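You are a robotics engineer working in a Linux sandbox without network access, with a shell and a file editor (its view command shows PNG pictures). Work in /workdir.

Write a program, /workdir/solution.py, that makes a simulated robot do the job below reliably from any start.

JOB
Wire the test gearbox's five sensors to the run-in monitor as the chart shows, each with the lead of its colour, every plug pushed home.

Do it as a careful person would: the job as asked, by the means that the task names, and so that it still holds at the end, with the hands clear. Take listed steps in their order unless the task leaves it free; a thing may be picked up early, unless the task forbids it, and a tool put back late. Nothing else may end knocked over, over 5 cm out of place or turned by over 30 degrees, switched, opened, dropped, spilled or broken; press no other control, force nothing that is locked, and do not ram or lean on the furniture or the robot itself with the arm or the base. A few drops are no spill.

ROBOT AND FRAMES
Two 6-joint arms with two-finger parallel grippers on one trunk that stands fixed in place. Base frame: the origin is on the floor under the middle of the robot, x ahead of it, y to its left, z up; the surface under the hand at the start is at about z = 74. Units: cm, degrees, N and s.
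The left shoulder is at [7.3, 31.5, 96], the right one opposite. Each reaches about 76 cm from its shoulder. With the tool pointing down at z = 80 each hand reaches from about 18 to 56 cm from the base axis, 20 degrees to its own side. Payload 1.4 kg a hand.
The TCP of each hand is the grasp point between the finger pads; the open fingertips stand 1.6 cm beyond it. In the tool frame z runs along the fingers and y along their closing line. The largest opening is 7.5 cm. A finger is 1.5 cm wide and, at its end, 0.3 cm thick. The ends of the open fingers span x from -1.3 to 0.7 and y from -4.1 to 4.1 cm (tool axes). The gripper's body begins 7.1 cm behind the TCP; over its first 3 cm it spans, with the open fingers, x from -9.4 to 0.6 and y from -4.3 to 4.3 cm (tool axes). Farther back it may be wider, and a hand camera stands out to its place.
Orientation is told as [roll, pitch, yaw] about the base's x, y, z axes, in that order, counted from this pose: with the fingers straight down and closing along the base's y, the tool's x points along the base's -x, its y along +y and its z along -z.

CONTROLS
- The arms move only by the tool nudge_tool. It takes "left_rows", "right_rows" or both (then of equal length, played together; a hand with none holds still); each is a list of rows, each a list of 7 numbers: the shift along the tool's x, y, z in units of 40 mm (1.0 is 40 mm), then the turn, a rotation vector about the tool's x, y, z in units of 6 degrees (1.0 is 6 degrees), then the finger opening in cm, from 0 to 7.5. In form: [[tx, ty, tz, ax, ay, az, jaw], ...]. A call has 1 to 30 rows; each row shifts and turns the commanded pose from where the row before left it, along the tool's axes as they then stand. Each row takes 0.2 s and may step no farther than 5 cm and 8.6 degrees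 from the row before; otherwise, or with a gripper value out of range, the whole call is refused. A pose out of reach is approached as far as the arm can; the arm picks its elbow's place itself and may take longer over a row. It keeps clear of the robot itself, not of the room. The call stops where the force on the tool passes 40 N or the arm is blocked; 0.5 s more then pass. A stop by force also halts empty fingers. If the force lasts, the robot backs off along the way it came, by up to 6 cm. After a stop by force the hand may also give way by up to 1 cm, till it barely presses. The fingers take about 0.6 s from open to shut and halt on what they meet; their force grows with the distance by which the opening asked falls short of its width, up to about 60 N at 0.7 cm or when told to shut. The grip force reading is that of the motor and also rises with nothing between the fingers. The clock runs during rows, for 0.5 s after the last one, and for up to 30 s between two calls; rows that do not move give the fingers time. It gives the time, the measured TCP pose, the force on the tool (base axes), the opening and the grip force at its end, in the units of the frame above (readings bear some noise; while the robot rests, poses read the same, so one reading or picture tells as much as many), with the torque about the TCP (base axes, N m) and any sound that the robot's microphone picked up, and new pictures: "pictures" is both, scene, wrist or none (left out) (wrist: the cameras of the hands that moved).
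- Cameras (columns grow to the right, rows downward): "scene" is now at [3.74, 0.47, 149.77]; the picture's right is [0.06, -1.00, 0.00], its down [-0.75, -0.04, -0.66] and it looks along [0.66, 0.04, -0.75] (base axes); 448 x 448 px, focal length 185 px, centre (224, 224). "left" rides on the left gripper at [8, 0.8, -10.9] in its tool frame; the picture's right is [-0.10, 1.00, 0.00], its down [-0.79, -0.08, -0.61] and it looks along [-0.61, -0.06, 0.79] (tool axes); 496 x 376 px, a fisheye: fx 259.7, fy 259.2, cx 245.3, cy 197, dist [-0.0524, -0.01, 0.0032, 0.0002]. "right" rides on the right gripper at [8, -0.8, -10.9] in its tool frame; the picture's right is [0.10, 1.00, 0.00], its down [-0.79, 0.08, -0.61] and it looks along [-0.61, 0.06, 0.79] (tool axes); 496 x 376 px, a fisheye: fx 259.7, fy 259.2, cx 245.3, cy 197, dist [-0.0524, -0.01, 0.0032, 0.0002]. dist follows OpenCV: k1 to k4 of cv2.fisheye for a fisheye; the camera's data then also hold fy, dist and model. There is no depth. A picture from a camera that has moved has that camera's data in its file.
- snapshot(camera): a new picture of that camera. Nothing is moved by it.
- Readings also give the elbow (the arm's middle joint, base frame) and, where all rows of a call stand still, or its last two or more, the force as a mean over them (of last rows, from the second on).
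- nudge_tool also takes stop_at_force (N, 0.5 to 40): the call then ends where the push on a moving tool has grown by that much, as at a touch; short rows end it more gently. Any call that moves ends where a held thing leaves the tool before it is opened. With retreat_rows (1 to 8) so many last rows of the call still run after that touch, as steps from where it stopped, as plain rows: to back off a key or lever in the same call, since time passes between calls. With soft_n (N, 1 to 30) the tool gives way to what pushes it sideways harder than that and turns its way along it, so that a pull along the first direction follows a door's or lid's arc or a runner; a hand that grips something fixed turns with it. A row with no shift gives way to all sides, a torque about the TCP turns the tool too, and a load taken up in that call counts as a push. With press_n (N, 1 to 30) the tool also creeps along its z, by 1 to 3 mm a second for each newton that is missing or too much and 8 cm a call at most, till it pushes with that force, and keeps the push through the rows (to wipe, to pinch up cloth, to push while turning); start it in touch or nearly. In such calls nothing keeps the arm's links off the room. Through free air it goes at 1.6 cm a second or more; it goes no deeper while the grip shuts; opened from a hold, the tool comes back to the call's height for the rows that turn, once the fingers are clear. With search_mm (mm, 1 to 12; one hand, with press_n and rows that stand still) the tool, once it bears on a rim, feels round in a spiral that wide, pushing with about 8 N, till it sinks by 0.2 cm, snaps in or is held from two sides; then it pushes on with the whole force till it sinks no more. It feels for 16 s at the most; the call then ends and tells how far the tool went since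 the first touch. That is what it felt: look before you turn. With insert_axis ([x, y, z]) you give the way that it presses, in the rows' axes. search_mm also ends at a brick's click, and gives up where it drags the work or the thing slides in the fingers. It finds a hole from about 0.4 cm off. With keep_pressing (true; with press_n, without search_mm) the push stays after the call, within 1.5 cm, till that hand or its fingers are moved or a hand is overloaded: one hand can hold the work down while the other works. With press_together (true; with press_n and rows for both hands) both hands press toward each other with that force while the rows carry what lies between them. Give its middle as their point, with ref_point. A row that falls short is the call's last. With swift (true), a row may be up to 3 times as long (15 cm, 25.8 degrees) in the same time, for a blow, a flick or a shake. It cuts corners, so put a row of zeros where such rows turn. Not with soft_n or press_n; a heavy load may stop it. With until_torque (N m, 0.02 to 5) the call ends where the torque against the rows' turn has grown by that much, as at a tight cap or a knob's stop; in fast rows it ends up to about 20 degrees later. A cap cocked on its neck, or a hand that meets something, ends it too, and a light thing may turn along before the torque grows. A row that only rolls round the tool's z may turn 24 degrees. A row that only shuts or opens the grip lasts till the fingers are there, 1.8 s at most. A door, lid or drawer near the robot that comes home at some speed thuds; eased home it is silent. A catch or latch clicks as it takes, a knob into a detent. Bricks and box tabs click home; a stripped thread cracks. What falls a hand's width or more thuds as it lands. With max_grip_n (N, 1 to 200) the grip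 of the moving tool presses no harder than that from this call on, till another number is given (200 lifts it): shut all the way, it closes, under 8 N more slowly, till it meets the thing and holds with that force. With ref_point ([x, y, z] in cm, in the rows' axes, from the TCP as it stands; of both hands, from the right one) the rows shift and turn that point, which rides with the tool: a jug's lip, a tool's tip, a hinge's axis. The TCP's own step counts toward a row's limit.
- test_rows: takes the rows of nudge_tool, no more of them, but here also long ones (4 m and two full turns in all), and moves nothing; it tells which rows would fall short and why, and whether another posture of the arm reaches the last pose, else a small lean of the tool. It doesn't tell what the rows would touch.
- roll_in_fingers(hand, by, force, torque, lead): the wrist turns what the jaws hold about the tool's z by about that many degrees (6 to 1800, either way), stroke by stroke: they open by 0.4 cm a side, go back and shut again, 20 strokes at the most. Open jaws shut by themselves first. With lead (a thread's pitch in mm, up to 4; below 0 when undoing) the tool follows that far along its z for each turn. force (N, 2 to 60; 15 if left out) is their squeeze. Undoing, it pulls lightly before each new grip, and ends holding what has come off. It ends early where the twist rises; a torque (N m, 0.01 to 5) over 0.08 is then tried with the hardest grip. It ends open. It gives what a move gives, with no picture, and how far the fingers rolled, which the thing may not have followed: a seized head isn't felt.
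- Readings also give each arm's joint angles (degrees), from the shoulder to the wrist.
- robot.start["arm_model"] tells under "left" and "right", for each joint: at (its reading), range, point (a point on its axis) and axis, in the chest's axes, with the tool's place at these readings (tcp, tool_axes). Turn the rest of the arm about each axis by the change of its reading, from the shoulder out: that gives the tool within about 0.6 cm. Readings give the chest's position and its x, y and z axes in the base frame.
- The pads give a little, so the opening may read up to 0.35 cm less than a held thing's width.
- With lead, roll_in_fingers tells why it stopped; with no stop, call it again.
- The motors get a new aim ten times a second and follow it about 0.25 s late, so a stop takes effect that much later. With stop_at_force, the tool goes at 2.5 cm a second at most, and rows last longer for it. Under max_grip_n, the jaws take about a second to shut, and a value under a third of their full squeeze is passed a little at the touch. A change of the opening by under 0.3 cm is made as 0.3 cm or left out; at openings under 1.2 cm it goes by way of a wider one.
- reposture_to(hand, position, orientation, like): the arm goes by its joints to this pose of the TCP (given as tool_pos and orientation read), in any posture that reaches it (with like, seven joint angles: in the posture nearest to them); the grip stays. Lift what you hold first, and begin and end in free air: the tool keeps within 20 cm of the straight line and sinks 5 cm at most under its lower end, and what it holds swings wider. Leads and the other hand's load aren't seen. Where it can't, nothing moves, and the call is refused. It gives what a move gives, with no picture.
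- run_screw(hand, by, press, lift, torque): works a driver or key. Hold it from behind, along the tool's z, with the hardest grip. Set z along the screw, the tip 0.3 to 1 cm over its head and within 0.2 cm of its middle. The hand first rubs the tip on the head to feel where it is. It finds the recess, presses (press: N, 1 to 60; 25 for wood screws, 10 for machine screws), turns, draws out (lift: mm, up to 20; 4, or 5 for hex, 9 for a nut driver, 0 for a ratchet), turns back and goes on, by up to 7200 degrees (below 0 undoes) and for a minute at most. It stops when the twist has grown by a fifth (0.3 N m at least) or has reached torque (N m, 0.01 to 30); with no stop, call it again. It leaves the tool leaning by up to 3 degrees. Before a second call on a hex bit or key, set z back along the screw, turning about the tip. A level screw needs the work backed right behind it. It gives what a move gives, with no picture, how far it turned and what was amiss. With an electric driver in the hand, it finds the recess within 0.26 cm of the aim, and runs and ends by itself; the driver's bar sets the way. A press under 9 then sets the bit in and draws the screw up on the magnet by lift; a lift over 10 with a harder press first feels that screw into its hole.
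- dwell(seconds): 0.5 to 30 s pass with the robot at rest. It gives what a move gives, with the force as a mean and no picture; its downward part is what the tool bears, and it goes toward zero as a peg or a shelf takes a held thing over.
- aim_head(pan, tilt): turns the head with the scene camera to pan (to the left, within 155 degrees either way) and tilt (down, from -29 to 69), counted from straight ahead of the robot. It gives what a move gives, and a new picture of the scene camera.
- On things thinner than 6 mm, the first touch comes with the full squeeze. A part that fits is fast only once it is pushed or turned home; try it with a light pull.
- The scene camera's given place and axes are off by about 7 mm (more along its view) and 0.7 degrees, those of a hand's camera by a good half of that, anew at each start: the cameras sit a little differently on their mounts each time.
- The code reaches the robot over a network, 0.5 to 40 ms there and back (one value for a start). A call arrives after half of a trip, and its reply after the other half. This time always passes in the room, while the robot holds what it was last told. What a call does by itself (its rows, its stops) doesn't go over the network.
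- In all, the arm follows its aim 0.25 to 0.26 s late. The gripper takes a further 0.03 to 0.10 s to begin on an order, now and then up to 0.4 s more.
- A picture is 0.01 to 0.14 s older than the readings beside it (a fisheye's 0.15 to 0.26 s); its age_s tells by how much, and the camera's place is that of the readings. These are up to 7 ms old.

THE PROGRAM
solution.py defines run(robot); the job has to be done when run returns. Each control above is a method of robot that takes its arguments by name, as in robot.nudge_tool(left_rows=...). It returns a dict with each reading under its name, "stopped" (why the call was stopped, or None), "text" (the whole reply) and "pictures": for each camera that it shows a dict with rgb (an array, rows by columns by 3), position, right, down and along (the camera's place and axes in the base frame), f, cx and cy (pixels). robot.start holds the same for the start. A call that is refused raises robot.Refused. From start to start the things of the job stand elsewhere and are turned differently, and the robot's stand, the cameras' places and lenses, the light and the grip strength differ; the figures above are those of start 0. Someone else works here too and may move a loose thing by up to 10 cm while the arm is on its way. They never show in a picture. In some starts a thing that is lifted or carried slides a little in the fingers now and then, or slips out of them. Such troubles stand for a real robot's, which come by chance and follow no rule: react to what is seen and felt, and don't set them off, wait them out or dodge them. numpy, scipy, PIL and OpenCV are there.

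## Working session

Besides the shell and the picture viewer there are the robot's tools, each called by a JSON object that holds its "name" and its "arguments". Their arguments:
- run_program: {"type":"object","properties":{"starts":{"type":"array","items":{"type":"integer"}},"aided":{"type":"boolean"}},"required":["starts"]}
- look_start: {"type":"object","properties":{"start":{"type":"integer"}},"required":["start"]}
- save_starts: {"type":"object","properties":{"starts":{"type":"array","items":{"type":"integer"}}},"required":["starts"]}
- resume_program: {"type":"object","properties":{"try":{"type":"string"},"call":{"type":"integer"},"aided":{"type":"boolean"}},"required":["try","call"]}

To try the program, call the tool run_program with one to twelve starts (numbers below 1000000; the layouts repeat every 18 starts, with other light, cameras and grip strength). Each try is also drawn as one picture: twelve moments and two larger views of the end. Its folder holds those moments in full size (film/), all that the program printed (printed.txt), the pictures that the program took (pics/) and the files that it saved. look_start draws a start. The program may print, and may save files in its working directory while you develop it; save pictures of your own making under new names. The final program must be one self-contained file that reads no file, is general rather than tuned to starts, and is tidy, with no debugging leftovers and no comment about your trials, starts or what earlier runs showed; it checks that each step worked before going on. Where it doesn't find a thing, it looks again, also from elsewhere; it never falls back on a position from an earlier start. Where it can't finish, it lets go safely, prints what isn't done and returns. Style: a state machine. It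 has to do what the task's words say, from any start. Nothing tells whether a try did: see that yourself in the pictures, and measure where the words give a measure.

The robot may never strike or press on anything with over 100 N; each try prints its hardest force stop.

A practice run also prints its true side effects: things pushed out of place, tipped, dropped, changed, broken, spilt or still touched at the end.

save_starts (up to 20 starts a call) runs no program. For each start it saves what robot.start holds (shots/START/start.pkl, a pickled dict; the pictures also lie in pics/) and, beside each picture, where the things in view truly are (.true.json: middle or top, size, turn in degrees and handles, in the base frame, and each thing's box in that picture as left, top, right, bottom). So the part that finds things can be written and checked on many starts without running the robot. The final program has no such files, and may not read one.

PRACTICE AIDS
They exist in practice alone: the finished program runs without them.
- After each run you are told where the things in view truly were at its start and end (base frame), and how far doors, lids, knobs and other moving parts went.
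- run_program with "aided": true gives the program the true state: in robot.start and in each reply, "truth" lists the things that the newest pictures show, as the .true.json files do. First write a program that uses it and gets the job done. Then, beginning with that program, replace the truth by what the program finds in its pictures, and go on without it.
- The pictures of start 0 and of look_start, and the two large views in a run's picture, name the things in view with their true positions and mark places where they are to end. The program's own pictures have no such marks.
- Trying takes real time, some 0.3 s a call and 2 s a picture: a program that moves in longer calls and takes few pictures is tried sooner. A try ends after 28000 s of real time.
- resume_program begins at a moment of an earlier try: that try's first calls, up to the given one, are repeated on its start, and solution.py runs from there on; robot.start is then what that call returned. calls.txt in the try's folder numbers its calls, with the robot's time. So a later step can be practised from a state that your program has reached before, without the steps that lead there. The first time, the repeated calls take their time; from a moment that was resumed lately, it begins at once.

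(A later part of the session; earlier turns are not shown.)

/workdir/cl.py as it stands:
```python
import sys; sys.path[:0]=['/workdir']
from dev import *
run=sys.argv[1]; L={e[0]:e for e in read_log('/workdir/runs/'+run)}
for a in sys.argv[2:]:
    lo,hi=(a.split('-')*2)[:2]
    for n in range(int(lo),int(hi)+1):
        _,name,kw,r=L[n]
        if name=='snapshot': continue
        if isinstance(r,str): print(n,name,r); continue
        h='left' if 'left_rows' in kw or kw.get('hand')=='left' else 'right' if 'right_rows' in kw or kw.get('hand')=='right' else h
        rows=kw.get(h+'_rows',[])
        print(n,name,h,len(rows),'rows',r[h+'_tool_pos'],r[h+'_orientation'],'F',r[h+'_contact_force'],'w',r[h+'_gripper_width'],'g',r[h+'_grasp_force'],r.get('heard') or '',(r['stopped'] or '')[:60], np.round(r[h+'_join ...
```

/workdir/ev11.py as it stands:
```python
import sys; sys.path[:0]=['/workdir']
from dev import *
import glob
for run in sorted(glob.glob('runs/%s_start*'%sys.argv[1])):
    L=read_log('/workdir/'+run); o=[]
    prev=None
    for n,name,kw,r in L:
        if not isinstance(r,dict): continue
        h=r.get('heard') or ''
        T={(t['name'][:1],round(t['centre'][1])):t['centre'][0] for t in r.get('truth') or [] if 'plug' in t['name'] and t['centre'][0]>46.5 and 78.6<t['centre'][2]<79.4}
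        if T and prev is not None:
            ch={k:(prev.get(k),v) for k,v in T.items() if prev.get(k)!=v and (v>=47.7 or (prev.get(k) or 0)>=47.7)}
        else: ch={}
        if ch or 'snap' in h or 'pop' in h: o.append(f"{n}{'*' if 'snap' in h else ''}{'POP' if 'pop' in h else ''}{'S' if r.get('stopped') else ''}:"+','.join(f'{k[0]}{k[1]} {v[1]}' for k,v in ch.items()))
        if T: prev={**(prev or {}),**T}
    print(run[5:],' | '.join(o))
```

{"name": "run_program", "arguments": {"starts": [0,6,14,15,16,17,1,2,12,5,10,9], "aided": true}}

```text
start 0: the program ran to its end; ended at 1203 s after 591 calls; force stops 2, the hardest at 40 N; side effects: none; picture: runs/040_start0/film.png
truly, at the start (base frame, cm): yellow lead middle [55.6, -32.2, 74.3]; yellow plug middle [37.6, -28.8, 74.7], turned -81.0 degrees; yellow plug middle [38.4, -33.5, 74.7], turned -81.0 degrees; red lead middle [65.4, 47.9, 74.3]; red plug middle [47.8, 51.6, 74.7], turned -94.0 degrees; red plug middle [47.4, 46.8, 74.7], turned -94.0 degrees; blue lead middle [52.2, -49.5, 74.3]; blue plug middle [35.9, -41.8, 74.7], turned -108.0 degrees; blue plug middle [34.4, -46.4, 74.7], turned -108.0 degrees; green lead middle [52.2, 36.1, 74.3]; green plug middle [35.5, 40.1, 74.7], turned -109.0 degrees; green plug middle [33.9, 35.6, 74.7], turned -109.0 degrees; white lead middle [54.3, 56.7, 74.3]; white plug middle [36.5, 59.9, 74.7], turned -92.0 degrees; white plug middle [36.3, 55.1, 74.7], turned -92.0 degrees
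truly, at the end (base frame, cm): yellow lead middle [37.2, 5.9, 75.7]; yellow plug middle [48.0, -13.4, 79.0], turned 63.0 degrees; yellow plug middle [47.9, 27.8, 79.0], turned -90.0 degrees; red lead middle [35.2, 7.3, 76.6]; red plug middle [48.0, -8.2, 79.0], turned 112.0 degrees; red plug middle [48.0, 22.6, 79.0], turned 90.0 degrees; blue lead middle [33.6, -1.4, 76.2]; blue plug middle [48.0, 17.2, 79.0], turned 90.0 degrees; blue plug middle [48.0, -18.6, 79.0], turned -90.0 degrees; green lead middle [31.2, 5.3, 75.0]; green plug middle [48.0, -3.0, 79.0], turned 90.0 degrees; green plug middle [48.0, 11.6, 79.0], turned 90.0 degrees; white lead middle [34.9, -11.3, 76.0]; white plug middle [48.0, 6.0, 79.0], turned -90.0 degrees; white plug middle [48.0, -23.8, 79.0], turned -90.0 degrees
79 yellow, take_plug: the plug cannot be gripped as it lies
89 yellow, take_plug: the plug cannot be gripped as it lies
188 yellow, push: stopped in row 16 (left hand): the force on the tool passed its limit at 40 N (the readings are 
284 white, push: stopped in row 16 (left hand): the force on the tool passed its limit at 40 N (the readings are f
362 blue, take_plug: a pose is out of reach
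591 All five leads are wired as the chart shows.
591 END None 10 {'yellow': 5, 'red': 1, 'blue': 2, 'green': 1, 'white': 1, None: 0} 591 calls 1616 s 55 cpu

start 6: the program ran to its end; ended at 1717 s after 852 calls; force stops 1, the hardest at 40 N; side effects: none; picture: runs/040_start6/film.png
truly, at the start (base frame, cm): yellow lead middle [49.3, -33.5, 74.3]; yellow plug middle [35.8, -21.6, 74.7], turned -124.0 degrees; yellow plug middle [33.1, -25.6, 74.7], turned -124.0 degrees; red lead middle [63.5, 52.0, 74.4]; red plug middle [46.2, 48.9, 74.7], turned -66.0 degrees; red plug middle [46.6, 45.5, 74.7], turned -76.0 degrees; blue lead middle [62.5, -33.7, 74.3]; blue plug middle [47.8, -42.9, 74.7], turned -59.0 degrees; blue plug middle [50.3, -47.0, 74.7], turned -59.0 degrees; green lead middle [55.3, 35.6, 74.3]; green plug middle [40.3, 35.5, 74.7], turned -116.0 degrees; green plug middle [38.2, 31.2, 74.7], turned -116.0 degrees; white lead middle [52.4, 49.5, 74.3]; white plug middle [34.4, 51.4, 74.7], turned -87.0 degrees; white plug middle [34.6, 46.6, 74.7], turned -88.0 degrees
truly, at the end (base frame, cm): yellow lead middle [34.7, 7.1, 75.5]; yellow plug middle [48.0, -13.4, 79.0], turned 90.0 degrees; yellow plug middle [48.0, 27.8, 79.0], turned 90.0 degrees; red lead middle [33.4, 7.5, 77.7]; red plug middle [48.0, 22.6, 79.0], turned 155.0 degrees; red plug middle [48.0, -8.2, 79.0], turned 90.0 degrees; blue lead middle [38.3, 1.3, 78.1]; blue plug middle [48.0, -18.6, 79.0], turned -95.0 degrees; blue plug middle [48.0, 17.2, 79.0], turned -90.0 degrees; green lead middle [32.4, 9.4, 75.8]; green plug middle [47.9, 11.6, 79.0], turned -90.0 degrees; green plug middle [48.0, -3.0, 79.0], turned -90.0 degrees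; white lead middle [35.6, -9.0, 76.5]; white plug middle [48.0, -23.8, 79.0], turned 91.0 degrees; white plug middle [48.0, 6.0, 79.0], turned 90.0 degrees
238 yellow, take_plug: the plug cannot be gripped as it lies
251 yellow, take_plug: the plug cannot be gripped as it lies
264 yellow, take_plug: the plug cannot be gripped as it lies
486 white, push: stopped in row 10 (left hand): the force on the tool passed its limit at 40 N (the readings are f
503 red, lay_out: the plug slipped out
618 blue, lay_out: the hand did not get where it was sent
639 blue, take_plug: the fingers shut to 0.27 cm, so not on the plug alone
647 blue, take_plug: the plug does not lie as it was seen
662 blue, take_plug: the fingers shut to 0.16 cm, so not on the plug alone
670 blue, take_plug: the plug does not lie as it was seen
852 All five leads are wired as the chart shows.
852 END None 10 {'yellow': 7, 'red': 3, 'blue': 12, 'green': 2, 'white': 1, None: 0} 852 calls 2273 s 77 cpu

start 14: the program ran to its end; ended at 997 s after 499 calls; force stops 1, the hardest at 40 N; side effects: none; picture: runs/040_start14/film.png
truly, at the start (base frame, cm): yellow lead middle [54.5, -38.2, 74.3]; yellow plug middle [38.2, -30.6, 74.7], turned -107.0 degrees; yellow plug middle [36.7, -35.2, 74.7], turned -107.0 degrees; red lead middle [64.6, 36.4, 74.3]; red plug middle [50.5, 47.6, 74.7], turned -121.0 degrees; red plug middle [48.0, 43.5, 74.7], turned -121.0 degrees; blue lead middle [62.8, -38.6, 74.3]; blue plug middle [46.9, -43.7, 74.7], turned -69.0 degrees; blue plug middle [48.7, -48.2, 74.7], turned -69.0 degrees; green lead middle [55.5, 35.3, 75.1]; green plug middle [40.5, 31.2, 74.7], turned -95.0 degrees; green plug middle [40.1, 26.4, 74.7], turned -95.0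 degrees; white lead middle [51.2, 47.3, 74.3]; white plug middle [35.8, 56.7, 74.7], turned -114.0 degrees; white plug middle [33.9, 52.3, 74.7], turned -114.0 degrees
truly, at the end (base frame, cm): yellow lead middle [34.9, 6.2, 76.3]; yellow plug middle [48.0, -13.4, 79.0], turned 90.0 degrees; yellow plug middle [48.0, 27.8, 79.0], turned -170.0 degrees; red lead middle [35.3, 8.0, 78.0]; red plug middle [48.0, -8.2, 79.0], turned -90.0 degrees; red plug middle [48.0, 22.6, 79.0], turned -124.0 degrees; blue lead middle [33.7, -0.4, 75.9]; blue plug middle [47.9, 17.2, 79.0], turned -90.0 degrees; blue plug middle [48.0, -18.6, 79.0], turned -90.0 degrees; green lead middle [35.7, -4.4, 76.3]; green plug middle [48.0, -3.0, 79.0], turned 90.0 degrees; green plug middle [48.0, 11.6, 79.0], turned 90.0 degrees; white lead middle [33.7, -8.1, 76.3]; white plug middle [48.0, 6.0, 79.0], turned 90.0 degrees; white plug middle [48.0, -23.8, 79.0], turned 89.0 degrees
366 white, push: stopped in row 15 (left hand): the force on the tool passed its limit at 40 N (the readings are f
499 All five leads are wired as the chart shows.
499 END None 10 {'yellow': 1, 'red': 1, 'blue': 1, 'green': 1, 'white': 0, None: 0} 499 calls 1428 s 41 cpu

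start 15: the program ran to its end; ended at 1205 s after 611 calls; force stops 0; side effects: none; picture: runs/040_start15/film.png
truly, at the start (base frame, cm): yellow lead middle [52.2, -40.6, 74.3]; yellow plug middle [37.3, -30.4, 74.7], turned -117.0 degrees; yellow plug middle [35.2, -34.6, 74.7], turned -117.0 degrees; red lead middle [61.7, 34.3, 74.3]; red plug middle [44.0, 37.6, 74.7], turned -93.0 degrees; red plug middle [43.8, 32.8, 74.7], turned -93.0 degrees; blue lead middle [54.4, -39.0, 74.5]; blue plug middle [36.7, -41.8, 74.7], turned -71.0 degrees; blue plug middle [38.3, -46.4, 74.7], turned -71.0 degrees; green lead middle [52.1, 35.6, 74.8]; green plug middle [36.5, 28.0, 74.7], turned -63.0 degrees; green plug middle [38.7, 23.7, 74.7], turned -63.0 degrees; white lead middle [52.5, 45.6, 74.3]; white plug middle [34.7, 48.4, 74.7], turned -91.0 degrees; white plug middle [34.6, 43.6, 74.7], turned -91.0 degrees
truly, at the end (base frame, cm): yellow lead middle [36.1, 1.3, 77.2]; yellow plug middle [48.0, -18.4, 79.0], turned 90.0 degrees; yellow plug middle [48.0, 22.8, 79.0], turned -38.0 degrees; red lead middle [34.4, 3.2, 77.3]; red plug middle [48.0, 17.6, 79.0], turned 69.0 degrees; red plug middle [48.0, -13.2, 79.0], turned 90.0 degrees; blue lead middle [33.1, -4.6, 76.1]; blue plug middle [48.0, 12.2, 79.0], turned -90.0 degrees; blue plug middle [48.0, -23.6, 79.0], turned -90.0 degrees; green lead middle [31.9, 2.5, 75.3]; green plug middle [48.0, 6.6, 79.0], turned -90.0 degrees; green plug middle [48.0, -8.0, 79.0], turned -90.0 degrees; white lead middle [33.2, -12.9, 75.8]; white plug middle [48.0, -28.8, 79.0], turned 93.0 degrees; white plug middle [48.0, 1.0, 79.0], turned -29.0 degrees
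281 white, lay_out: stopped in row 13 (right hand): the arm was blocked; the commanded pose is now the measured on
488 blue, take_plug: the fingers shut to 0.0 cm, so not on the plug alone
546 blue, aim: the pin does not find its hole
611 All five leads are wired as the chart shows.
611 END None 10 {'yellow': 2, 'red': 1, 'blue': 4, 'green': 2, 'white': 3, None: 0} 611 calls 1859 s 49 cpu

start 16: the program ran to its end; ended at 1274 s after 651 calls; force stops 0; side effects: none; picture: runs/040_start16/film.png
truly, at the start (base frame, cm): yellow lead middle [57.2, -27.0, 74.3]; yellow plug middle [39.1, -26.7, 74.7], turned -78.0 degrees; yellow plug middle [40.1, -31.4, 74.7], turned -78.0 degrees; red lead middle [57.2, 60.6, 74.3]; red plug middle [40.9, 52.8, 74.7], turned -57.0 degrees; red plug middle [43.5, 48.8, 74.7], turned -57.0 degrees; blue lead middle [59.7, -35.7, 74.3]; blue plug middle [41.7, -35.5, 74.7], turned -83.0 degrees; blue plug middle [42.3, -40.3, 74.7], turned -83.0 degrees; green lead middle [48.7, 38.8, 74.3]; green plug middle [38.7, 32.8, 74.7], turned -108.0 degrees; green plug middle [37.2, 28.3, 74.7], turned -108.0 degrees; white lead middle [50.8, 58.3, 74.7]; white plug middle [33.6, 60.9, 74.7], turned -98.0 degrees; white plug middle [32.9, 56.1, 74.7], turned -98.0 degrees
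truly, at the end (base frame, cm): yellow lead middle [35.9, 12.3, 77.5]; yellow plug middle [48.0, 32.8, 79.0], turned -118.0 degrees; yellow plug middle [48.0, -8.4, 79.0], turned 90.0 degrees; red lead middle [32.6, 11.0, 75.7]; red plug middle [48.0, -3.2, 79.0], turned -144.0 degrees; red plug middle [48.0, 27.6, 79.0], turned 91.0 degrees; blue lead middle [33.1, 4.2, 75.9]; blue plug middle [48.0, -13.6, 79.0], turned 90.0 degrees; blue plug middle [48.0, 22.2, 79.0], turned 86.0 degrees; green lead middle [32.3, 8.2, 76.4]; green plug middle [48.0, 16.6, 79.0], turned -90.0 degrees; green plug middle [48.0, 2.0, 79.0], turned 90.0 degrees; white lead middle [33.2, -0.5, 79.0]; white plug middle [48.0, 11.0, 79.0], turned 90.0 degrees; white plug middle [48.0, -18.8, 79.0], turned 90.0 degrees
234 yellow, take_plug: the hand did not get where it was sent
246 yellow, take_plug: the plug cannot be gripped as it lies
265 yellow, lay_out: the hand did not get where it was sent
651 All five leads are wired as the chart shows.
651 END None 10 {'yellow': 6, 'red': 1, 'blue': 2, 'green': 4, 'white': 0, None: 0} 651 calls 1722 s 56 cpu

start 17: the program ran to its end; ended at 1322 s after 664 calls; force stops 0; side effects: none; picture: runs/040_start17/film.png
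truly, at the start (base frame, cm): yellow lead middle [58.2, -33.1, 74.3]; yellow plug middle [41.2, -34.0, 74.7], turned -40.0 degrees; yellow plug middle [44.5, -35.1, 74.7], turned -47.0 degrees; red lead middle [51.5, 43.3, 74.4]; red plug middle [34.0, 49.6, 74.7], turned -101.0 degrees; red plug middle [34.1, 44.7, 74.7], turned -103.0 degrees; blue lead middle [56.5, -46.3, 74.3]; blue plug middle [38.5, -47.8, 74.7], turned -78.0 degrees; blue plug middle [39.5, -52.5, 74.7], turned -78.0 degrees; green lead middle [52.4, 43.3, 74.4]; green plug middle [36.2, 34.1, 74.7], turned -62.0 degrees; green plug middle [40.0, 31.4, 74.7], turned -54.0 degrees; white lead middle [62.4, 54.2, 74.4]; white plug middle [44.6, 58.1, 74.7], turned -94.0 degrees; white plug middle [44.6, 53.2, 74.7], turned -99.0 degrees
truly, at the end (base frame, cm): yellow lead middle [39.6, 7.7, 75.9]; yellow plug middle [48.0, 27.8, 79.0], turned 90.0 degrees; yellow plug middle [48.0, -13.4, 79.0], turned 77.0 degrees; red lead middle [35.5, 6.9, 77.0]; red plug middle [48.0, -8.2, 79.0], turned 90.0 degrees; red plug middle [48.0, 22.6, 79.0], turned 90.0 degrees; blue lead middle [33.6, -0.4, 75.9]; blue plug middle [48.0, -18.6, 79.0], turned 90.0 degrees; blue plug middle [47.9, 17.2, 79.0], turned -90.0 degrees; green lead middle [31.1, 5.7, 76.5]; green plug middle [48.0, 11.6, 79.0], turned -90.0 degrees; green plug middle [48.0, -3.0, 79.0], turned 90.0 degrees; white lead middle [35.9, -7.3, 77.6]; white plug middle [48.0, 6.0, 79.0], turned -90.0 degrees; white plug middle [48.0, -23.8, 79.0], turned 90.0 degrees
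255 white, take_plug: the plug does not lie as it was seen
270 white, take_plug: the plug cannot be gripped as it lies
279 white, take_plug: the plug does not lie as it was seen
664 All five leads are wired as the chart shows.
664 END None 10 {'yellow': 3, 'red': 1, 'blue': 1, 'green': 1, 'white': 8, None: 0} 664 calls 1853 s 63 cpu

start 1: the program ran to its end; ended at 1289 s after 628 calls; force stops 1, the hardest at 40 N; side effects: none; picture: runs/040_start1/film.png
truly, at the start (base frame, cm): yellow lead middle [53.6, -40.5, 74.4]; yellow plug middle [38.2, -31.1, 74.7], turned -113.0 degrees; yellow plug middle [36.2, -35.6, 74.7], turned -110.0 degrees; red lead middle [59.6, 42.7, 74.4]; red plug middle [42.9, 50.0, 74.7], turned -108.0 degrees; red plug middle [42.0, 45.3, 74.7], turned -106.0 degrees; blue lead middle [65.0, -46.9, 74.3]; blue plug middle [47.2, -47.5, 74.7], turned -89.0 degrees; blue plug middle [47.6, -51.4, 74.7], turned -81.0 degrees; green lead middle [57.9, 34.9, 75.2]; green plug middle [42.4, 33.5, 74.7], turned -102.0 degrees; green plug middle [41.4, 28.8, 74.7], turned -103.0 degrees; white lead middle [51.8, 47.1, 74.3]; white plug middle [35.2, 54.1, 74.7], turned -105.0 degrees; white plug middle [33.9, 49.5, 74.7], turned -105.0 degrees
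truly, at the end (base frame, cm): yellow lead middle [34.5, 7.8, 76.1]; yellow plug middle [48.0, -13.4, 79.0], turned 90.0 degrees; yellow plug middle [48.0, 27.8, 79.0], turned 90.0 degrees; red lead middle [35.2, 9.5, 78.4]; red plug middle [48.0, -8.2, 79.0], turned -90.0 degrees; red plug middle [48.0, 22.6, 79.0], turned -23.0 degrees; blue lead middle [33.3, -1.2, 76.2]; blue plug middle [48.0, 17.2, 79.0], turned -90.0 degrees; blue plug middle [48.0, -18.6, 79.0], turned -64.0 degrees; green lead middle [31.7, 4.1, 75.6]; green plug middle [48.0, 11.6, 79.0], turned -90.0 degrees; green plug middle [48.0, -3.0, 79.0], turned 90.0 degrees; white lead middle [37.3, -8.1, 77.1]; white plug middle [48.0, 6.0, 79.0], turned -90.0 degrees; white plug middle [48.0, -23.8, 79.0], turned -90.0 degrees
130 blue, aim: the plug sits askew in the fingers
165 blue, aim: the plug sits askew in the fingers
257 green, take_plug: the plug cannot be gripped as it lies
289 green, aim: the plug slipped out
494 white, push: stopped in row 23 (left hand): the force on the tool passed its limit at 40 N (the readings are f
628 All five leads are wired as the chart shows.
628 END None 10 {'yellow': 1, 'red': 1, 'blue': 5, 'green': 5, 'white': 1, None: 0} 628 calls 1738 s 61 cpu

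start 2: the program ran to its end; ended at 1553 s after 761 calls; force stops 0; side effects: none; picture: runs/040_start2/film.png
truly, at the start (base frame, cm): yellow lead middle [47.7, -24.0, 80.4]; yellow plug middle [34.7, -20.5, 74.7], turned -89.0 degrees; yellow plug middle [34.8, -25.3, 74.7], turned -89.0 degrees; red lead middle [67.6, 47.7, 74.3]; red plug middle [51.0, 52.1, 74.8], turned -101.0 degrees; red plug middle [50.1, 47.4, 74.7], turned -101.0 degrees; blue lead middle [58.4, -34.7, 74.3]; blue plug middle [41.6, -41.3, 74.7], turned -61.0 degrees; blue plug middle [44.0, -45.5, 74.7], turned -61.0 degrees; green lead middle [53.7, 35.9, 74.3]; green plug middle [43.6, 30.8, 74.7], turned -113.0 degrees; green plug middle [41.7, 26.4, 74.7], turned -113.0 degrees; white lead middle [53.2, 54.2, 74.3]; white plug middle [38.3, 57.3, 74.7], turned -125.0 degrees; white plug middle [35.6, 53.4, 74.7], turned -125.0 degrees
truly, at the end (base frame, cm): yellow lead middle [35.9, 10.0, 76.2]; yellow plug middle [48.0, 27.8, 79.0], turned -110.0 degrees; yellow plug middle [48.0, -13.4, 79.0], turned -110.0 degrees; red lead middle [32.6, 8.3, 75.8]; red plug middle [48.0, 22.6, 79.0], turned 81.0 degrees; red plug middle [48.0, -8.2, 79.0], turned 75.0 degrees; blue lead middle [33.8, -1.8, 76.1]; blue plug middle [48.0, 17.2, 79.0], turned 90.0 degrees; blue plug middle [48.0, -18.6, 79.0], turned -77.0 degrees; green lead middle [40.3, 3.1, 76.0]; green plug middle [48.0, 11.6, 79.0], turned -90.0 degrees; green plug middle [48.0, -3.0, 79.0], turned -73.0 degrees; white lead middle [35.0, -9.8, 77.3]; white plug middle [48.0, -23.8, 79.0], turned -90.0 degrees; white plug middle [48.0, 6.0, 79.0], turned 90.0 degrees
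390 red, aim: the plug slipped out
399 red, take_plug: the plug does not lie as it was seen
407 red, take_plug: the plug does not lie as it was seen
415 red, take_plug: the plug does not lie as it was seen
761 All five leads are wired as the chart shows.
761 END None 10 {'yellow': 1, 'red': 9, 'blue': 1, 'green': 6, 'white': 1, None: 0} 761 calls 2042 s 61 cpu

start 12: the program ran to its end; ended at 1070 s after 514 calls; force stops 0; side effects: none; picture: runs/040_start12/film.png
truly, at the start (base frame, cm): yellow lead middle [64.2, -44.1, 74.3]; yellow plug middle [50.4, -32.5, 74.7], turned -123.0 degrees; yellow plug middle [47.8, -36.5, 74.7], turned -123.0 degrees; red lead middle [55.0, 44.0, 74.3]; red plug middle [38.3, 50.6, 74.7], turned -104.0 degrees; red plug middle [37.1, 45.9, 74.7], turned -104.0 degrees; blue lead middle [55.7, -35.1, 74.6]; blue plug middle [39.1, -40.8, 74.7], turned -66.0 degrees; blue plug middle [41.1, -45.2, 74.7], turned -66.0 degrees; green lead middle [49.5, 35.0, 74.4]; green plug middle [39.8, 28.4, 74.7], turned -106.0 degrees; green plug middle [38.4, 23.8, 74.7], turned -106.0 degrees; white lead middle [53.3, 57.3, 74.3]; white plug middle [35.6, 61.0, 74.7], turned -94.0 degrees; white plug middle [35.3, 56.3, 74.7], turned -94.0 degrees
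truly, at the end (base frame, cm): yellow lead middle [35.7, 6.4, 76.1]; yellow plug middle [48.0, -13.4, 79.0], turned 90.0 degrees; yellow plug middle [47.9, 27.8, 79.0], turned -63.0 degrees; red lead middle [37.3, 8.1, 78.1]; red plug middle [48.0, -8.2, 79.0], turned -90.0 degrees; red plug middle [47.8, 22.6, 79.0], turned 67.0 degrees; blue lead middle [36.7, -1.5, 78.3]; blue plug middle [48.0, -18.6, 79.0], turned 90.0 degrees; blue plug middle [48.0, 17.2, 79.0], turned -90.0 degrees; green lead middle [37.4, 3.5, 76.9]; green plug middle [48.0, 11.6, 79.0], turned 90.0 degrees; green plug middle [48.0, -3.0, 79.0], turned 90.0 degrees; white lead middle [32.4, -9.7, 75.7]; white plug middle [48.0, -23.8, 79.0], turned 90.0 degrees; white plug middle [48.0, 6.0, 79.0], turned 21.0 degrees
514 All five leads are wired as the chart shows.
514 END None 10 {'yellow': 1, 'red': 1, 'blue': 1, 'green': 3, 'white': 1, None: 0} 514 calls 1615 s 50 cpu

start 5: the program ran to its end; ended at 1379 s after 676 calls; force stops 1, the hardest at 40 N; side effects: none; picture: runs/040_start5/film.png
truly, at the start (base frame, cm): yellow lead middle [49.9, -25.3, 81.1]; yellow plug middle [36.6, -24.0, 74.7], turned -84.0 degrees; yellow plug middle [37.2, -28.7, 74.7], turned -84.0 degrees; red lead middle [58.9, 47.5, 74.3]; red plug middle [40.9, 48.4, 74.7], turned -86.0 degrees; red plug middle [41.3, 43.6, 74.7], turned -86.0 degrees; blue lead middle [61.3, -41.9, 74.3]; blue plug middle [43.3, -43.3, 74.7], turned -78.0 degrees; blue plug middle [44.4, -48.0, 74.7], turned -78.0 degrees; green lead middle [48.7, 33.3, 74.3]; green plug middle [38.1, 29.1, 74.7], turned -120.0 degrees; green plug middle [35.7, 24.9, 74.7], turned -120.0 degrees;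 white lead middle [57.9, 56.2, 74.3]; white plug middle [40.0, 58.8, 74.7], turned -91.0 degrees; white plug middle [40.0, 54.0, 74.7], turned -91.0 degrees
truly, at the end (base frame, cm): yellow lead middle [41.1, 8.4, 76.1]; yellow plug middle [48.0, -13.4, 79.0], turned -164.0 degrees; yellow plug middle [48.0, 27.8, 79.0], turned -87.0 degrees; red lead middle [41.9, 8.0, 76.4]; red plug middle [48.0, 22.6, 79.0], turned 78.0 degrees; red plug middle [48.0, -8.2, 79.0], turned 90.0 degrees; blue lead middle [33.6, -1.4, 76.7]; blue plug middle [48.0, 17.2, 79.0], turned 90.0 degrees; blue plug middle [48.0, -18.6, 79.0], turned -90.0 degrees; green lead middle [46.5, 3.7, 78.4]; green plug middle [48.0, -3.0, 79.0], turned -90.0 degrees; green plug middle [48.0, 11.6, 79.0], turned -90.0 degrees; white lead middle [34.6, -8.8, 76.7]; white plug middle [48.0, 6.0, 79.0], turned -90.0 degrees; white plug middle [48.0, -23.8, 79.0], turned 90.0 degrees
544 white, push: stopped in row 24 (left hand): the force on the tool passed its limit at 40 N (the readings are f
611 blue, aim: the plug slipped out
676 All five leads are wired as the chart shows.
676 END None 10 {'yellow': 3, 'red': 6, 'blue': 2, 'green': 2, 'white': 1, None: 0} 676 calls 2028 s 58 cpu

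start 10: the program ran to its end; ended at 1425 s after 717 calls; force stops 1, the hardest at 54 N; side effects: none; picture: runs/040_start10/film.png
truly, at the start (base frame, cm): yellow lead middle [58.0, -28.0, 74.7]; yellow plug middle [42.4, -22.8, 74.7], turned -77.0 degrees; yellow plug middle [43.5, -27.5, 74.7], turned -77.0 degrees; red lead middle [63.1, 52.7, 74.4]; red plug middle [45.3, 55.9, 74.7], turned -98.0 degrees; red plug middle [45.3, 51.0, 74.7], turned -91.0 degrees; blue lead middle [57.9, -33.3, 74.5]; blue plug middle [41.3, -40.3, 74.7], turned -59.0 degrees; blue plug middle [43.7, -44.4, 74.7], turned -60.0 degrees; green lead middle [56.0, 42.2, 74.3]; green plug middle [41.2, 38.5, 74.7], turned -96.0 degrees; green plug middle [41.7, 33.1, 74.7], turned -92.0 degrees; white lead middle [54.3, 55.9, 74.3]; white plug middle [36.6, 59.8, 74.7], turned -94.0 degrees; white plug middle [36.4, 54.9, 74.7], turned -94.0 degrees
truly, at the end (base frame, cm): yellow lead middle [36.6, 12.6, 77.3]; yellow plug middle [48.0, 32.8, 79.0], turned -90.0 degrees; yellow plug middle [48.0, -8.4, 79.0], turned 90.0 degrees; red lead middle [33.1, 14.0, 76.8]; red plug middle [48.0, -3.2, 79.0], turned -90.0 degrees; red plug middle [48.0, 27.6, 79.0], turned -68.0 degrees; blue lead middle [33.1, 3.5, 76.4]; blue plug middle [47.8, 22.2, 79.0], turned -89.0 degrees; blue plug middle [48.0, -13.6, 79.0], turned 52.0 degrees; green lead middle [35.0, 2.6, 75.9]; green plug middle [48.0, 2.0, 79.0], turned 90.0 degrees; green plug middle [48.0, 16.6, 79.0], turned 90.0 degrees; white lead middle [34.6, -3.8, 77.5]; white plug middle [48.0, 11.0, 79.0], turned -90.0 degrees; white plug middle [48.0, -18.8, 79.0], turned 90.0 degrees
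409 white, take_plug: the plug does not lie as it was seen
417 white, take_plug: the plug does not lie as it was seen
426 white, take_plug: the plug does not lie as it was seen
438 white, take_plug: the plug does not lie as it was seen
450 white, take_plug: the plug does not lie as it was seen
462 white, take_plug: the plug does not lie as it was seen
474 white, take_plug: the plug does not lie as it was seen
486 white, take_plug: the plug does not lie as it was seen
498 white, take_plug: the plug does not lie as it was seen
510 white, take_plug: the plug does not lie as it was seen
522 white, take_plug: the plug does not lie as it was seen
534 white, take_plug: the plug does not lie as it was seen
589 white, take_plug: the plug does not lie as it was seen
600 white, take_plug: a pose is out of reach
620 white, lay_out: stopped in row 15 (left hand): the force on the tool passed its limit at 54 N (the readings ar
717 All five leads are wired as the chart shows.
717 END None 10 {'yellow': 1, 'red': 1, 'blue': 1, 'green': 1, 'white': 19, None: 0} 717 calls 1939 s 95 cpu

start 9: the program ran to its end; ended at 1042 s after 517 calls; force stops 2, the hardest at 40 N; side effects: none; picture: runs/040_start9/film.png
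truly, at the start (base frame, cm): yellow lead middle [60.3, -34.1, 74.3]; yellow plug middle [43.2, -31.2, 74.7], turned -56.0 degrees; yellow plug middle [46.0, -33.9, 74.7], turned -61.0 degrees; red lead middle [64.2, 37.6, 74.3]; red plug middle [49.9, 48.5, 74.7], turned -119.0 degrees; red plug middle [47.5, 44.4, 74.7], turned -120.0 degrees; blue lead middle [58.9, -43.7, 74.3]; blue plug middle [40.9, -43.6, 74.7], turned -83.0 degrees; blue plug middle [41.5, -48.4, 74.7], turned -83.0 degrees; green lead middle [58.5, 33.2, 75.0]; green plug middle [42.2, 34.1, 74.7], turned -105.0 degrees; green plug middle [40.9, 29.5, 74.7], turned -105.0 degrees; white lead middle [56.1, 45.5, 74.4]; white plug middle [42.4, 57.2, 74.7], turned -124.0 degrees; white plug middle [39.7, 53.2, 74.7], turned -122.0 degrees
truly, at the end (base frame, cm): yellow lead middle [40.2, 8.0, 77.6]; yellow plug middle [48.0, 27.8, 79.0], turned -89.0 degrees; yellow plug middle [48.0, -13.4, 79.0], turned 90.0 degrees; red lead middle [35.6, 9.7, 78.6]; red plug middle [48.0, -8.2, 79.0], turned -90.0 degrees; red plug middle [47.8, 22.6, 79.0], turned -110.0 degrees; blue lead middle [34.5, -0.1, 76.3]; blue plug middle [48.0, 17.2, 79.0], turned -92.0 degrees; blue plug middle [48.0, -18.6, 79.0], turned 90.0 degrees; green lead middle [31.6, 1.9, 75.1]; green plug middle [48.0, -3.0, 79.0], turned 90.0 degrees; green plug middle [48.0, 11.6, 79.0], turned -90.0 degrees; white lead middle [34.5, -8.8, 76.7]; white plug middle [48.0, 6.0, 79.0], turned 90.0 degrees; white plug middle [48.0, -23.8, 79.0], turned 90.0 degrees
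201 green, take_plug: a pose is out of reach
230 green, push: stopped in row 18 (left hand): the force on the tool passed its limit at 40 N (the readings are f
385 white, push: stopped in row 24 (left hand): the force on the tool passed its limit at 40 N (the readings are f
517 All five leads are wired as the chart shows.
517 END None 10 {'yellow': 1, 'red': 1, 'blue': 1, 'green': 2, 'white': 0, None: 0} 517 calls 1464 s 43 cpu
```

```bash
cd /workdir && python ev11.py 040
```

```text
040_start0 142*:y28 47.9 | 188S:y-13 47.7 | 204*:y-13 48.0 | 256*:w6 48.0 | 284S:w-24 47.7 | 300*:w-24 48.0 | 348*:b17 48.0 | 390:b-19 47.7 | 391*:b-19 48.0 | 444*:r23 48.0 | 471:r-8 47.7 | 472*:r-8 48.0 | 524*:g-3 48.0 | 554*:g12 48.0
040_start1 107*:b17 48.0 | 192*:b-19 48.0 | 242*:g-3 48.0 | 330*:g12 48.0 | 384*:y-13 48.0 | 414*:y28 48.0 | 463:w6 47.7 | 464*:w6 48.0 | 511*:w-24 48.0 | 561*:r-8 48.0 | 591*:r23 48.0
040_start10 100*:b22 47.8 | 129*:b-14 48.0 | 177:g2 47.8 | 178*:g2 48.0 | 204*:g17 48.0 | 261:y-8 47.8 | 262*:y-8 48.0 | 292*:y33 48.0 | 343:r-3 47.8 | 344*:r-3 48.0 | 372*:r28 48.0 | 651*:w11 48.0 | 679*:w-19 48.0
040_start12 102*:w-24 48.0 | 129*:w6 48.0 | 180*:g12 48.0 | 240*:g-3 48.0 | 293*:y-13 48.0 | 320*:y28 47.9 | 369:r-8 47.7 | 370*:r-8 48.0 | 400*:r23 47.8 | 450*:b-19 48.0 | 477*:b17 48.0
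040_start14 100*:b17 47.9 | 139*:b-19 48.0 | 193*:g-3 48.0 | 220*:g12 48.0 | 272*:y-13 48.0 | 303*:y28 48.0 | 335:w6 47.8 | 336*:w6 48.0 | 383*:w-24 48.0 | 432*:r-8 48.0 | 461:r23 47.7 | 462*:r23 48.0
040_start15 119*:g-8 48.0 | 149*:g7 48.0 | 198:y-18 47.7 | 199*:y-18 48.0 | 241:y23 47.7 | 242*:y23 48.0 | 314*:w1 48.0 | 343*:w-29 48.0 | 393*:r-13 48.0 | 419*:r18 48.0 | 470*:b12 48.0 | 574*:b-24 48.0
040_start16 106:g2 47.8 | 107*:g2 48.0 | 156:g2 47.8 | 157POP: | 171*:g17 48.0 | 203:g2 46.7 | 205*:g2 48.0 | 300*:y-8 48.0 | 328*:y33 48.0 | 379*:b22 48.0 | 434POP: | 448*:b-14 48.0 | 474:b22 46.8 | 475:b22 47.7 | 476*:b22 48.0 | 529*:r-3 48.0 | 555*:r28 47.9 | 556:r28 48.0 | 585*:w11 48.0 | 614*:w-19 48.0
040_start17 130*:y28 48.0 | 175*:y-13 48.0 | 227*:w6 48.0 | 296POP: | 309:w6 46.8 | 311*:w6 48.0 | 346POP: | 359:w6 47.0 | 360*:w6 48.0 | 388:w-24 47.7 | 389*:w-24 48.0 | 439*:b17 47.9 | 468*:b-19 48.0 | 520*:r23 48.0 | 548*:r-8 48.0 | 598*:g-3 48.0 | 627*:g12 48.0
040_start2 98*:g-3 48.0 | 148POP: | 162*:g12 48.0 | 219:g-3 46.8 | 222*:g-3 48.0 | 277*:y-13 48.0 | 304:y28 47.8 | 305*:y28 48.0 | 372*:r-8 47.9 | 431POP: | 446*:r23 48.0 | 501POP: | 518:r-8 46.7 | 520*:r-8 48.0 | 564:r23 46.8 | 566*:r23 48.0 | 598*:w6 48.0 | 644*:w-24 48.0 | 696*:b-19 48.0 | 724*:b17 48.0
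040_start5 101:g-3 47.8 | 102*:g-3 48.0 | 146*:g12 48.0 | 246*:y-13 48.0 | 274*:y28 48.0 | 423*:r-8 48.0 | 460:r23 47.7 | 461*:r23 48.0 | 513:w6 47.7 | 514*:w6 48.0 | 543:w-24 47.7 | 544*S:w-24 48.0 | 594*:b17 48.0 | 638*:b-19 48.0
040_start6 120*:g-3 48.0 | 146*:g12 47.9 | 201*:y-13 48.0 | 285POP: | 298:y-13 46.9 | 299*:y-13 48.0 | 351:y-13 47.9 | 353POP: | 369:y-13 46.9 | 370*:y-13 48.0 | 400*:y28 48.0 | 455*:w6 48.0 | 485:w-24 47.8 | 486*S:w-24 48.0 | 550*:r-8 48.0 | 577*:r23 48.0 | 722*:b17 48.0 | 772POP: | 786:b17 46.9 | 787*:b17 47.9 | 788:b17 48.0 | 815*:b-19 48.0
040_start9 99:b-19 47.8 | 100*:b-19 48.0 | 133*:b17 48.0 | 184*:g-3 48.0 | 244*:g12 48.0 | 295:y-13 47.7 | 296*:y-13 48.0 | 324*:y28 48.0 | 355:w6 47.7 | 356*:w6 48.0 | 401*:w-24 48.0 | 452*:r-8 48.0 | 480*:r23 47.8
```

```bash
cd /workdir && awk '$1>=375 && $1<=655' runs/040_start10/dev.txt | grep -E "lead|hover|gripped|spot|hung|laid|set down|placing|seat|!!|survey|low" | cut -c1-170; cat vw.py
```

```text
377 seat 1 [4] -0.08 0.95 0.99  T [48.0, -3.2, 79.0]/-180/90 [48.0, 27.6, 79.0]/-116/89
377 lead white [[0.26,white]]
380 survey -11.00 6.96 {}
383 survey -10.76 56.00 {white:[<39.9,53.8,74.75,174>,<40.3,58.6,74.75,174>]}
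386 hover <40.0,54.1,74.75,174> 0.78 0.00 False 45.00 left
389 low <39.5,54.1,74.82,173> -1.10 0.77  T [36.6, 59.8, 74.7]/-184/90 [36.4, 54.9, 74.7]/-184/90
393 gripped 1.40 False False
393 spot <55.1,52.6,74.75,49> None 0.06
395 hung 0.14  T [46.5, 54.2, 81.1]/28/3 [33.6, 50.7, 135.2]/-145/62
396 over spot
397 laid  T [61.5, 53.6, 74.7]/-22/90 [33.1, 36.0, 108.9]/-167/103
400 set down  T [59.7, 48.8, 74.7]/-126/90 [36.7, -1.6, 77.2]/80/121
403 survey 4.00 52.00 {white:[<60.4,45.8,74.75,51>]}
406 survey -10.94 -2.46 {white:[<38.9,-1.2,74.75,-95>]}
409 hover <38.4,-0.0,74.75,-94> 0.31 0.00 True 45.00 left
409 !! white, take_plug: the plug does not lie as it was seen
414 survey -9.77 -2.20 {white:[<38.6,-1.3,74.75,-98>]}
417 hover <37.0,-4.9,74.75,96> 0.42 6.00 True 45.00 left
417 !! white, take_plug: the plug does not lie as it was seen
422 survey -10.00 -2.33 {white:[<38.6,-1.4,74.75,-97>]}
426 hover <37.7,2.2,74.75,-105> 0.24 -6.00 False 45.00 right
426 !! white, take_plug: the plug does not lie as it was seen
431 survey -10.00 -2.37 {white:[<38.6,-0.8,74.75,-98>]}
435 survey 4.00 45.40 {white:[<60.3,46.2,74.75,52>]}
438 hover <39.2,0.5,74.75,72> 0.33 6.00 True 45.00 left
438 !! white, take_plug: the plug does not lie as it was seen
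443 survey -10.05 -1.78 {white:[<38.6,-1.3,74.75,-97>]}
446 survey 4.00 45.72 {white:[<60.3,45.9,74.75,51>]}
450 hover <38.2,2.3,74.75,-96> 0.24 -6.00 False 45.00 right
450 !! white, take_plug: the plug does not lie as it was seen
455 survey -10.00 -2.33 {white:[<38.6,-0.9,74.75,-97>]}
459 survey 4.00 45.48 {white:[<60.3,46.1,74.75,52>]}
462 hover <38.9,-1.0,74.75,81> 0.35 6.00 True 45.00 left
462 !! white, take_plug: the plug does not lie as it was seen
467 survey -10.05 -1.86 {white:[<38.6,-1.5,74.75,-97>]}
470 survey 4.00 45.70 {white:[<60.3,45.9,74.75,51>]}
474 hover <37.7,2.1,74.75,-106> 0.26 -6.00 False 45.00 right
474 !! white, take_plug: the plug does not lie as it was seen
479 survey -10.00 -2.47 {white:[<38.7,-0.7,74.75,-98>]}
483 survey 4.00 45.45 {white:[<60.3,46.2,74.75,52>]}
486 hover <38.9,-0.9,74.75,80> 0.35 6.00 True 45.00 left
486 !! white, take_plug: the plug does not lie as it was seen
491 survey -10.00 -1.70 {white:[<38.6,-1.4,74.75,-97>]}
494 survey 4.00 45.72 {white:[<60.3,45.9,74.75,51>]}
498 hover <37.8,2.2,74.75,-106> 0.22 -6.00 False 45.00 right
498 !! white, take_plug: the plug does not lie as it was seen
503 survey -10.05 -2.40 {white:[<38.7,-0.7,74.75,-97>]}
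507 survey 4.00 45.47 {white:[<60.3,46.2,74.75,52>]}
510 hover <39.0,-1.0,74.75,81> 0.36 6.00 True 45.00 left
510 !! white, take_plug: the plug does not lie as it was seen
515 survey -10.00 -1.73 {white:[<38.6,-1.4,74.75,-97>]}
518 survey 4.00 45.72 {white:[<60.3,45.9,74.75,51>]}
522 hover <37.7,2.2,74.75,-110> 0.23 -6.00 False 45.00 right
522 !! white, take_plug: the plug does not lie as it was seen
527 survey -10.00 -2.40 {white:[<38.7,-0.7,74.75,-97>]}
531 survey 4.00 45.47 {white:[<60.3,46.2,74.75,52>]}
534 hover <39.1,0.1,74.75,75> 0.34 6.00 True 45.00 left
534 !! white, take_plug: the plug does not lie as it was seen
539 survey -10.00 -1.68 {white:[<38.6,-1.4,74.75,-97>]}
542 survey 4.00 45.73 {white:[<60.3,45.9,74.75,51>]}
545 hover <37.1,-2.5,74.75,-111> 0.55 0.00 True 5.00 left
548 hover <36.9,-3.6,74.75,-119> 0.46 0.00 True 5.00 left
551 low <37.5,-2.4,76.17,-114> 1.93 0.58  T [59.7, 48.8, 74.7]/-126/90 [37.0, -1.8, 76.5]/78/114
555 gripped 1.38 True False
558 set down  T [59.7, 48.8, 74.7]/-126/90 [39.2, 0.0, 74.7]/-267/90
561 survey -10.04 -1.04 {white:[<39.6,0.2,74.75,-87>]}
564 survey 4.00 45.47 {white:[<60.3,45.9,74.75,51>]}
568 hover <39.4,0.9,74.75,-90> 0.44 0.00 False 5.00 right
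571 low <39.4,0.9,74.50,-89> -0.59 0.65  T [59.7, 48.8, 74.7]/-126/90 [39.2, 0.0, 74.7]/-267/90
575 gripped 1.42 False False
578 set down  T [59.7, 48.8, 74.7]/-126/90 [39.3, -0.8, 74.7]/-259/90
581 survey -10.15 -1.02 {white:[<39.4,0.1,74.75,-80>]}
585 survey 4.00 45.50 {white:[<60.2,46.1,74.75,52>]}
589 hover <39.1,0.1,74.75,-81> 0.39 0.00 False 5.00 right
589 !! white, take_plug: the plug does not lie as it was seen
594 survey -9.27 -0.93 {white:[<39.4,0.1,74.75,-79>]}
597 hover <38.9,-0.9,74.75,-73> 0.63 24.00 True 45.00 right
600 low <39.4,-1.0,74.75,-69> 9.33 0.75  T [59.7, 48.8, 74.7]/-126/90 [39.3, -0.8, 74.7]/-259/90
600 !! white, take_plug: a pose is out of reach
605 survey -9.25 -0.90 {white:[<39.7,-0.1,74.75,-80>]}
609 survey 4.00 45.70 {white:[<60.3,46.1,74.75,52>]}
612 hover <39.5,-0.9,74.75,-80> 0.73 -6.00 True 45.00 left
615 low <39.5,-1.9,74.03,-81> 0.34 0.16  T [59.7, 48.8, 74.7]/-126/90 [39.4, -0.9, 74.7]/-256/82
619 gripped 1.39 True True
619 spot <51.1,52.7,74.75,56> 4 0.26
620 !! white, lay_out: stopped in row 15 (left hand): the force on the tool passed its limit at 54 N (the readings are from after the stop); the commanded pose is now the
622 placing None
625 set down  T [60.4, 48.4, 74.7]/-137/90 [37.8, 11.1, 74.8]/-195/85
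628 survey -3.95 45.30 {white:[<60.8,45.6,74.75,40>]}
631 hover <61.0,46.2,74.75,41> 0.79 -24.00 True 45.00 left
634 low <60.6,46.1,74.88,38> 2.23 1.00  T [60.4, 48.4, 74.7]/-137/90 [37.8, 11.1, 74.8]/-195/85
636 gripped 1.38 True True
636 spot <51.1,52.7,74.75,56> 4 0.26
638 hung 0.49  T [41.4, 10.2, 145.6]/-208/162 [35.4, 7.3, 82.8]/-53/28
639 over spot
640 laid  T [42.5, 37.1, 117.0]/-169/114 [46.8, 47.8, 74.7]/-2/90
import sys; sys.path[:0]=['/workdir']
from core import *
from dev import *
def views(run):
    out=[]
    with open(f'/workdir/runs/{run}/views.pkl','rb') as f:
        while True:
            try: out.append(pickle.load(f))
            except Exception: return out
_L={}
def get(run,n):
    if run not in _L: _L.clear(); _L[run]=({e[0]:e for e in read_log('/workdir/runs/'+run)},{v['n']:v for v in views(run)})
    L,V=_L[run]; m=V[n]; r=unpack(L[n][3]); v=View(r['pictures'][m['hand']],m['pose']); return v,m,r.get('truth')
def full(run,n,gamma=.8,flip=True):
    v,m,t=get(run,n); im=(255*(v.rgb/255.)**gamma).astype(np.uint8)
    im=np.ascontiguousarray(im[::-1,::-1,::-1] if flip else im[:,:,::-1]); cv2.putText(im,f"{run} {n} {m['hand']} {m['colour']}",(3,14),0,.5,(0,255,255)); return im
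if __name__=='__main__':
    from plot import sheet
    ims=[]
    for a in sys.argv[1:]:
        if '_' in a: run=a
        else: ims.append(full(run,int(a)))
    sheet(ims,3)
```

```bash
cd /workdir && python vw.py 040_start10 406 409 426 545 589 612 615 628 619 2>&1 | tail -1; python vw.py 040_start10 406 409 426 545 589 612 615 628; python cl.py 040_start10 616-622
```

```text
KeyError: 619
616 nudge_tool left 7 rows [40.03, -0.09, 75.06] [2.4, -45.7, -82.4] F [-2.5, 1.9, 4.4] w 2.29 g 0.2   [ 34.  41.   0. 116. -13.  59. -38.]
617 nudge_tool left 3 rows [40.02, -0.11, 75.02] [2.7, -45.5, -82.6] F [-2.4, 1.4, 5.6] w 2.29 g 0.4   [ 34.  41.   0. 116. -13.  60. -38.]
618 nudge_tool left 3 rows [39.99, -0.14, 75.02] [2.7, -45.5, -82.6] F [-3.1, 2.2, 6.6] w 2.3 g 0.7   [ 34.  41.   0. 116. -13.  60. -38.]
619 nudge_tool left 2 rows [39.99, -0.18, 75.04] [2.7, -45.6, -82.7] F [-2.3, 1.2, 6.9] w 1.39 g 50.6   [ 34.  41.   0. 116. -13.  60. -38.]
620 nudge_tool left 16 rows [37.19, 12.78, 95.85] [-14.2, -35.9, -25.9] F [3.6, -5.9, -3.8] w 1.39 g 51.4  stopped in row 15 (left hand): the force on the tool passed  [ 22.  -3.   0. 117.  30.  73.  -4.]
621 nudge_tool left 3 rows [36.27, 12.58, 95.55] [-12.0, -36.9, -29.0] F [6.0, -6.7, -7.7] w 1.39 g 51.3   [ 23.  -5.   0. 120.  29.  75.  -5.]
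622 reposture_to left 0 rows [36.17, 12.44, 95.24] [-12.3, -36.3, -29.3] F [3.3, -1.4, -6.8] w 1.39 g 51.1   [ 23.  -4.   0. 120.  29.  74.  -5.]
```

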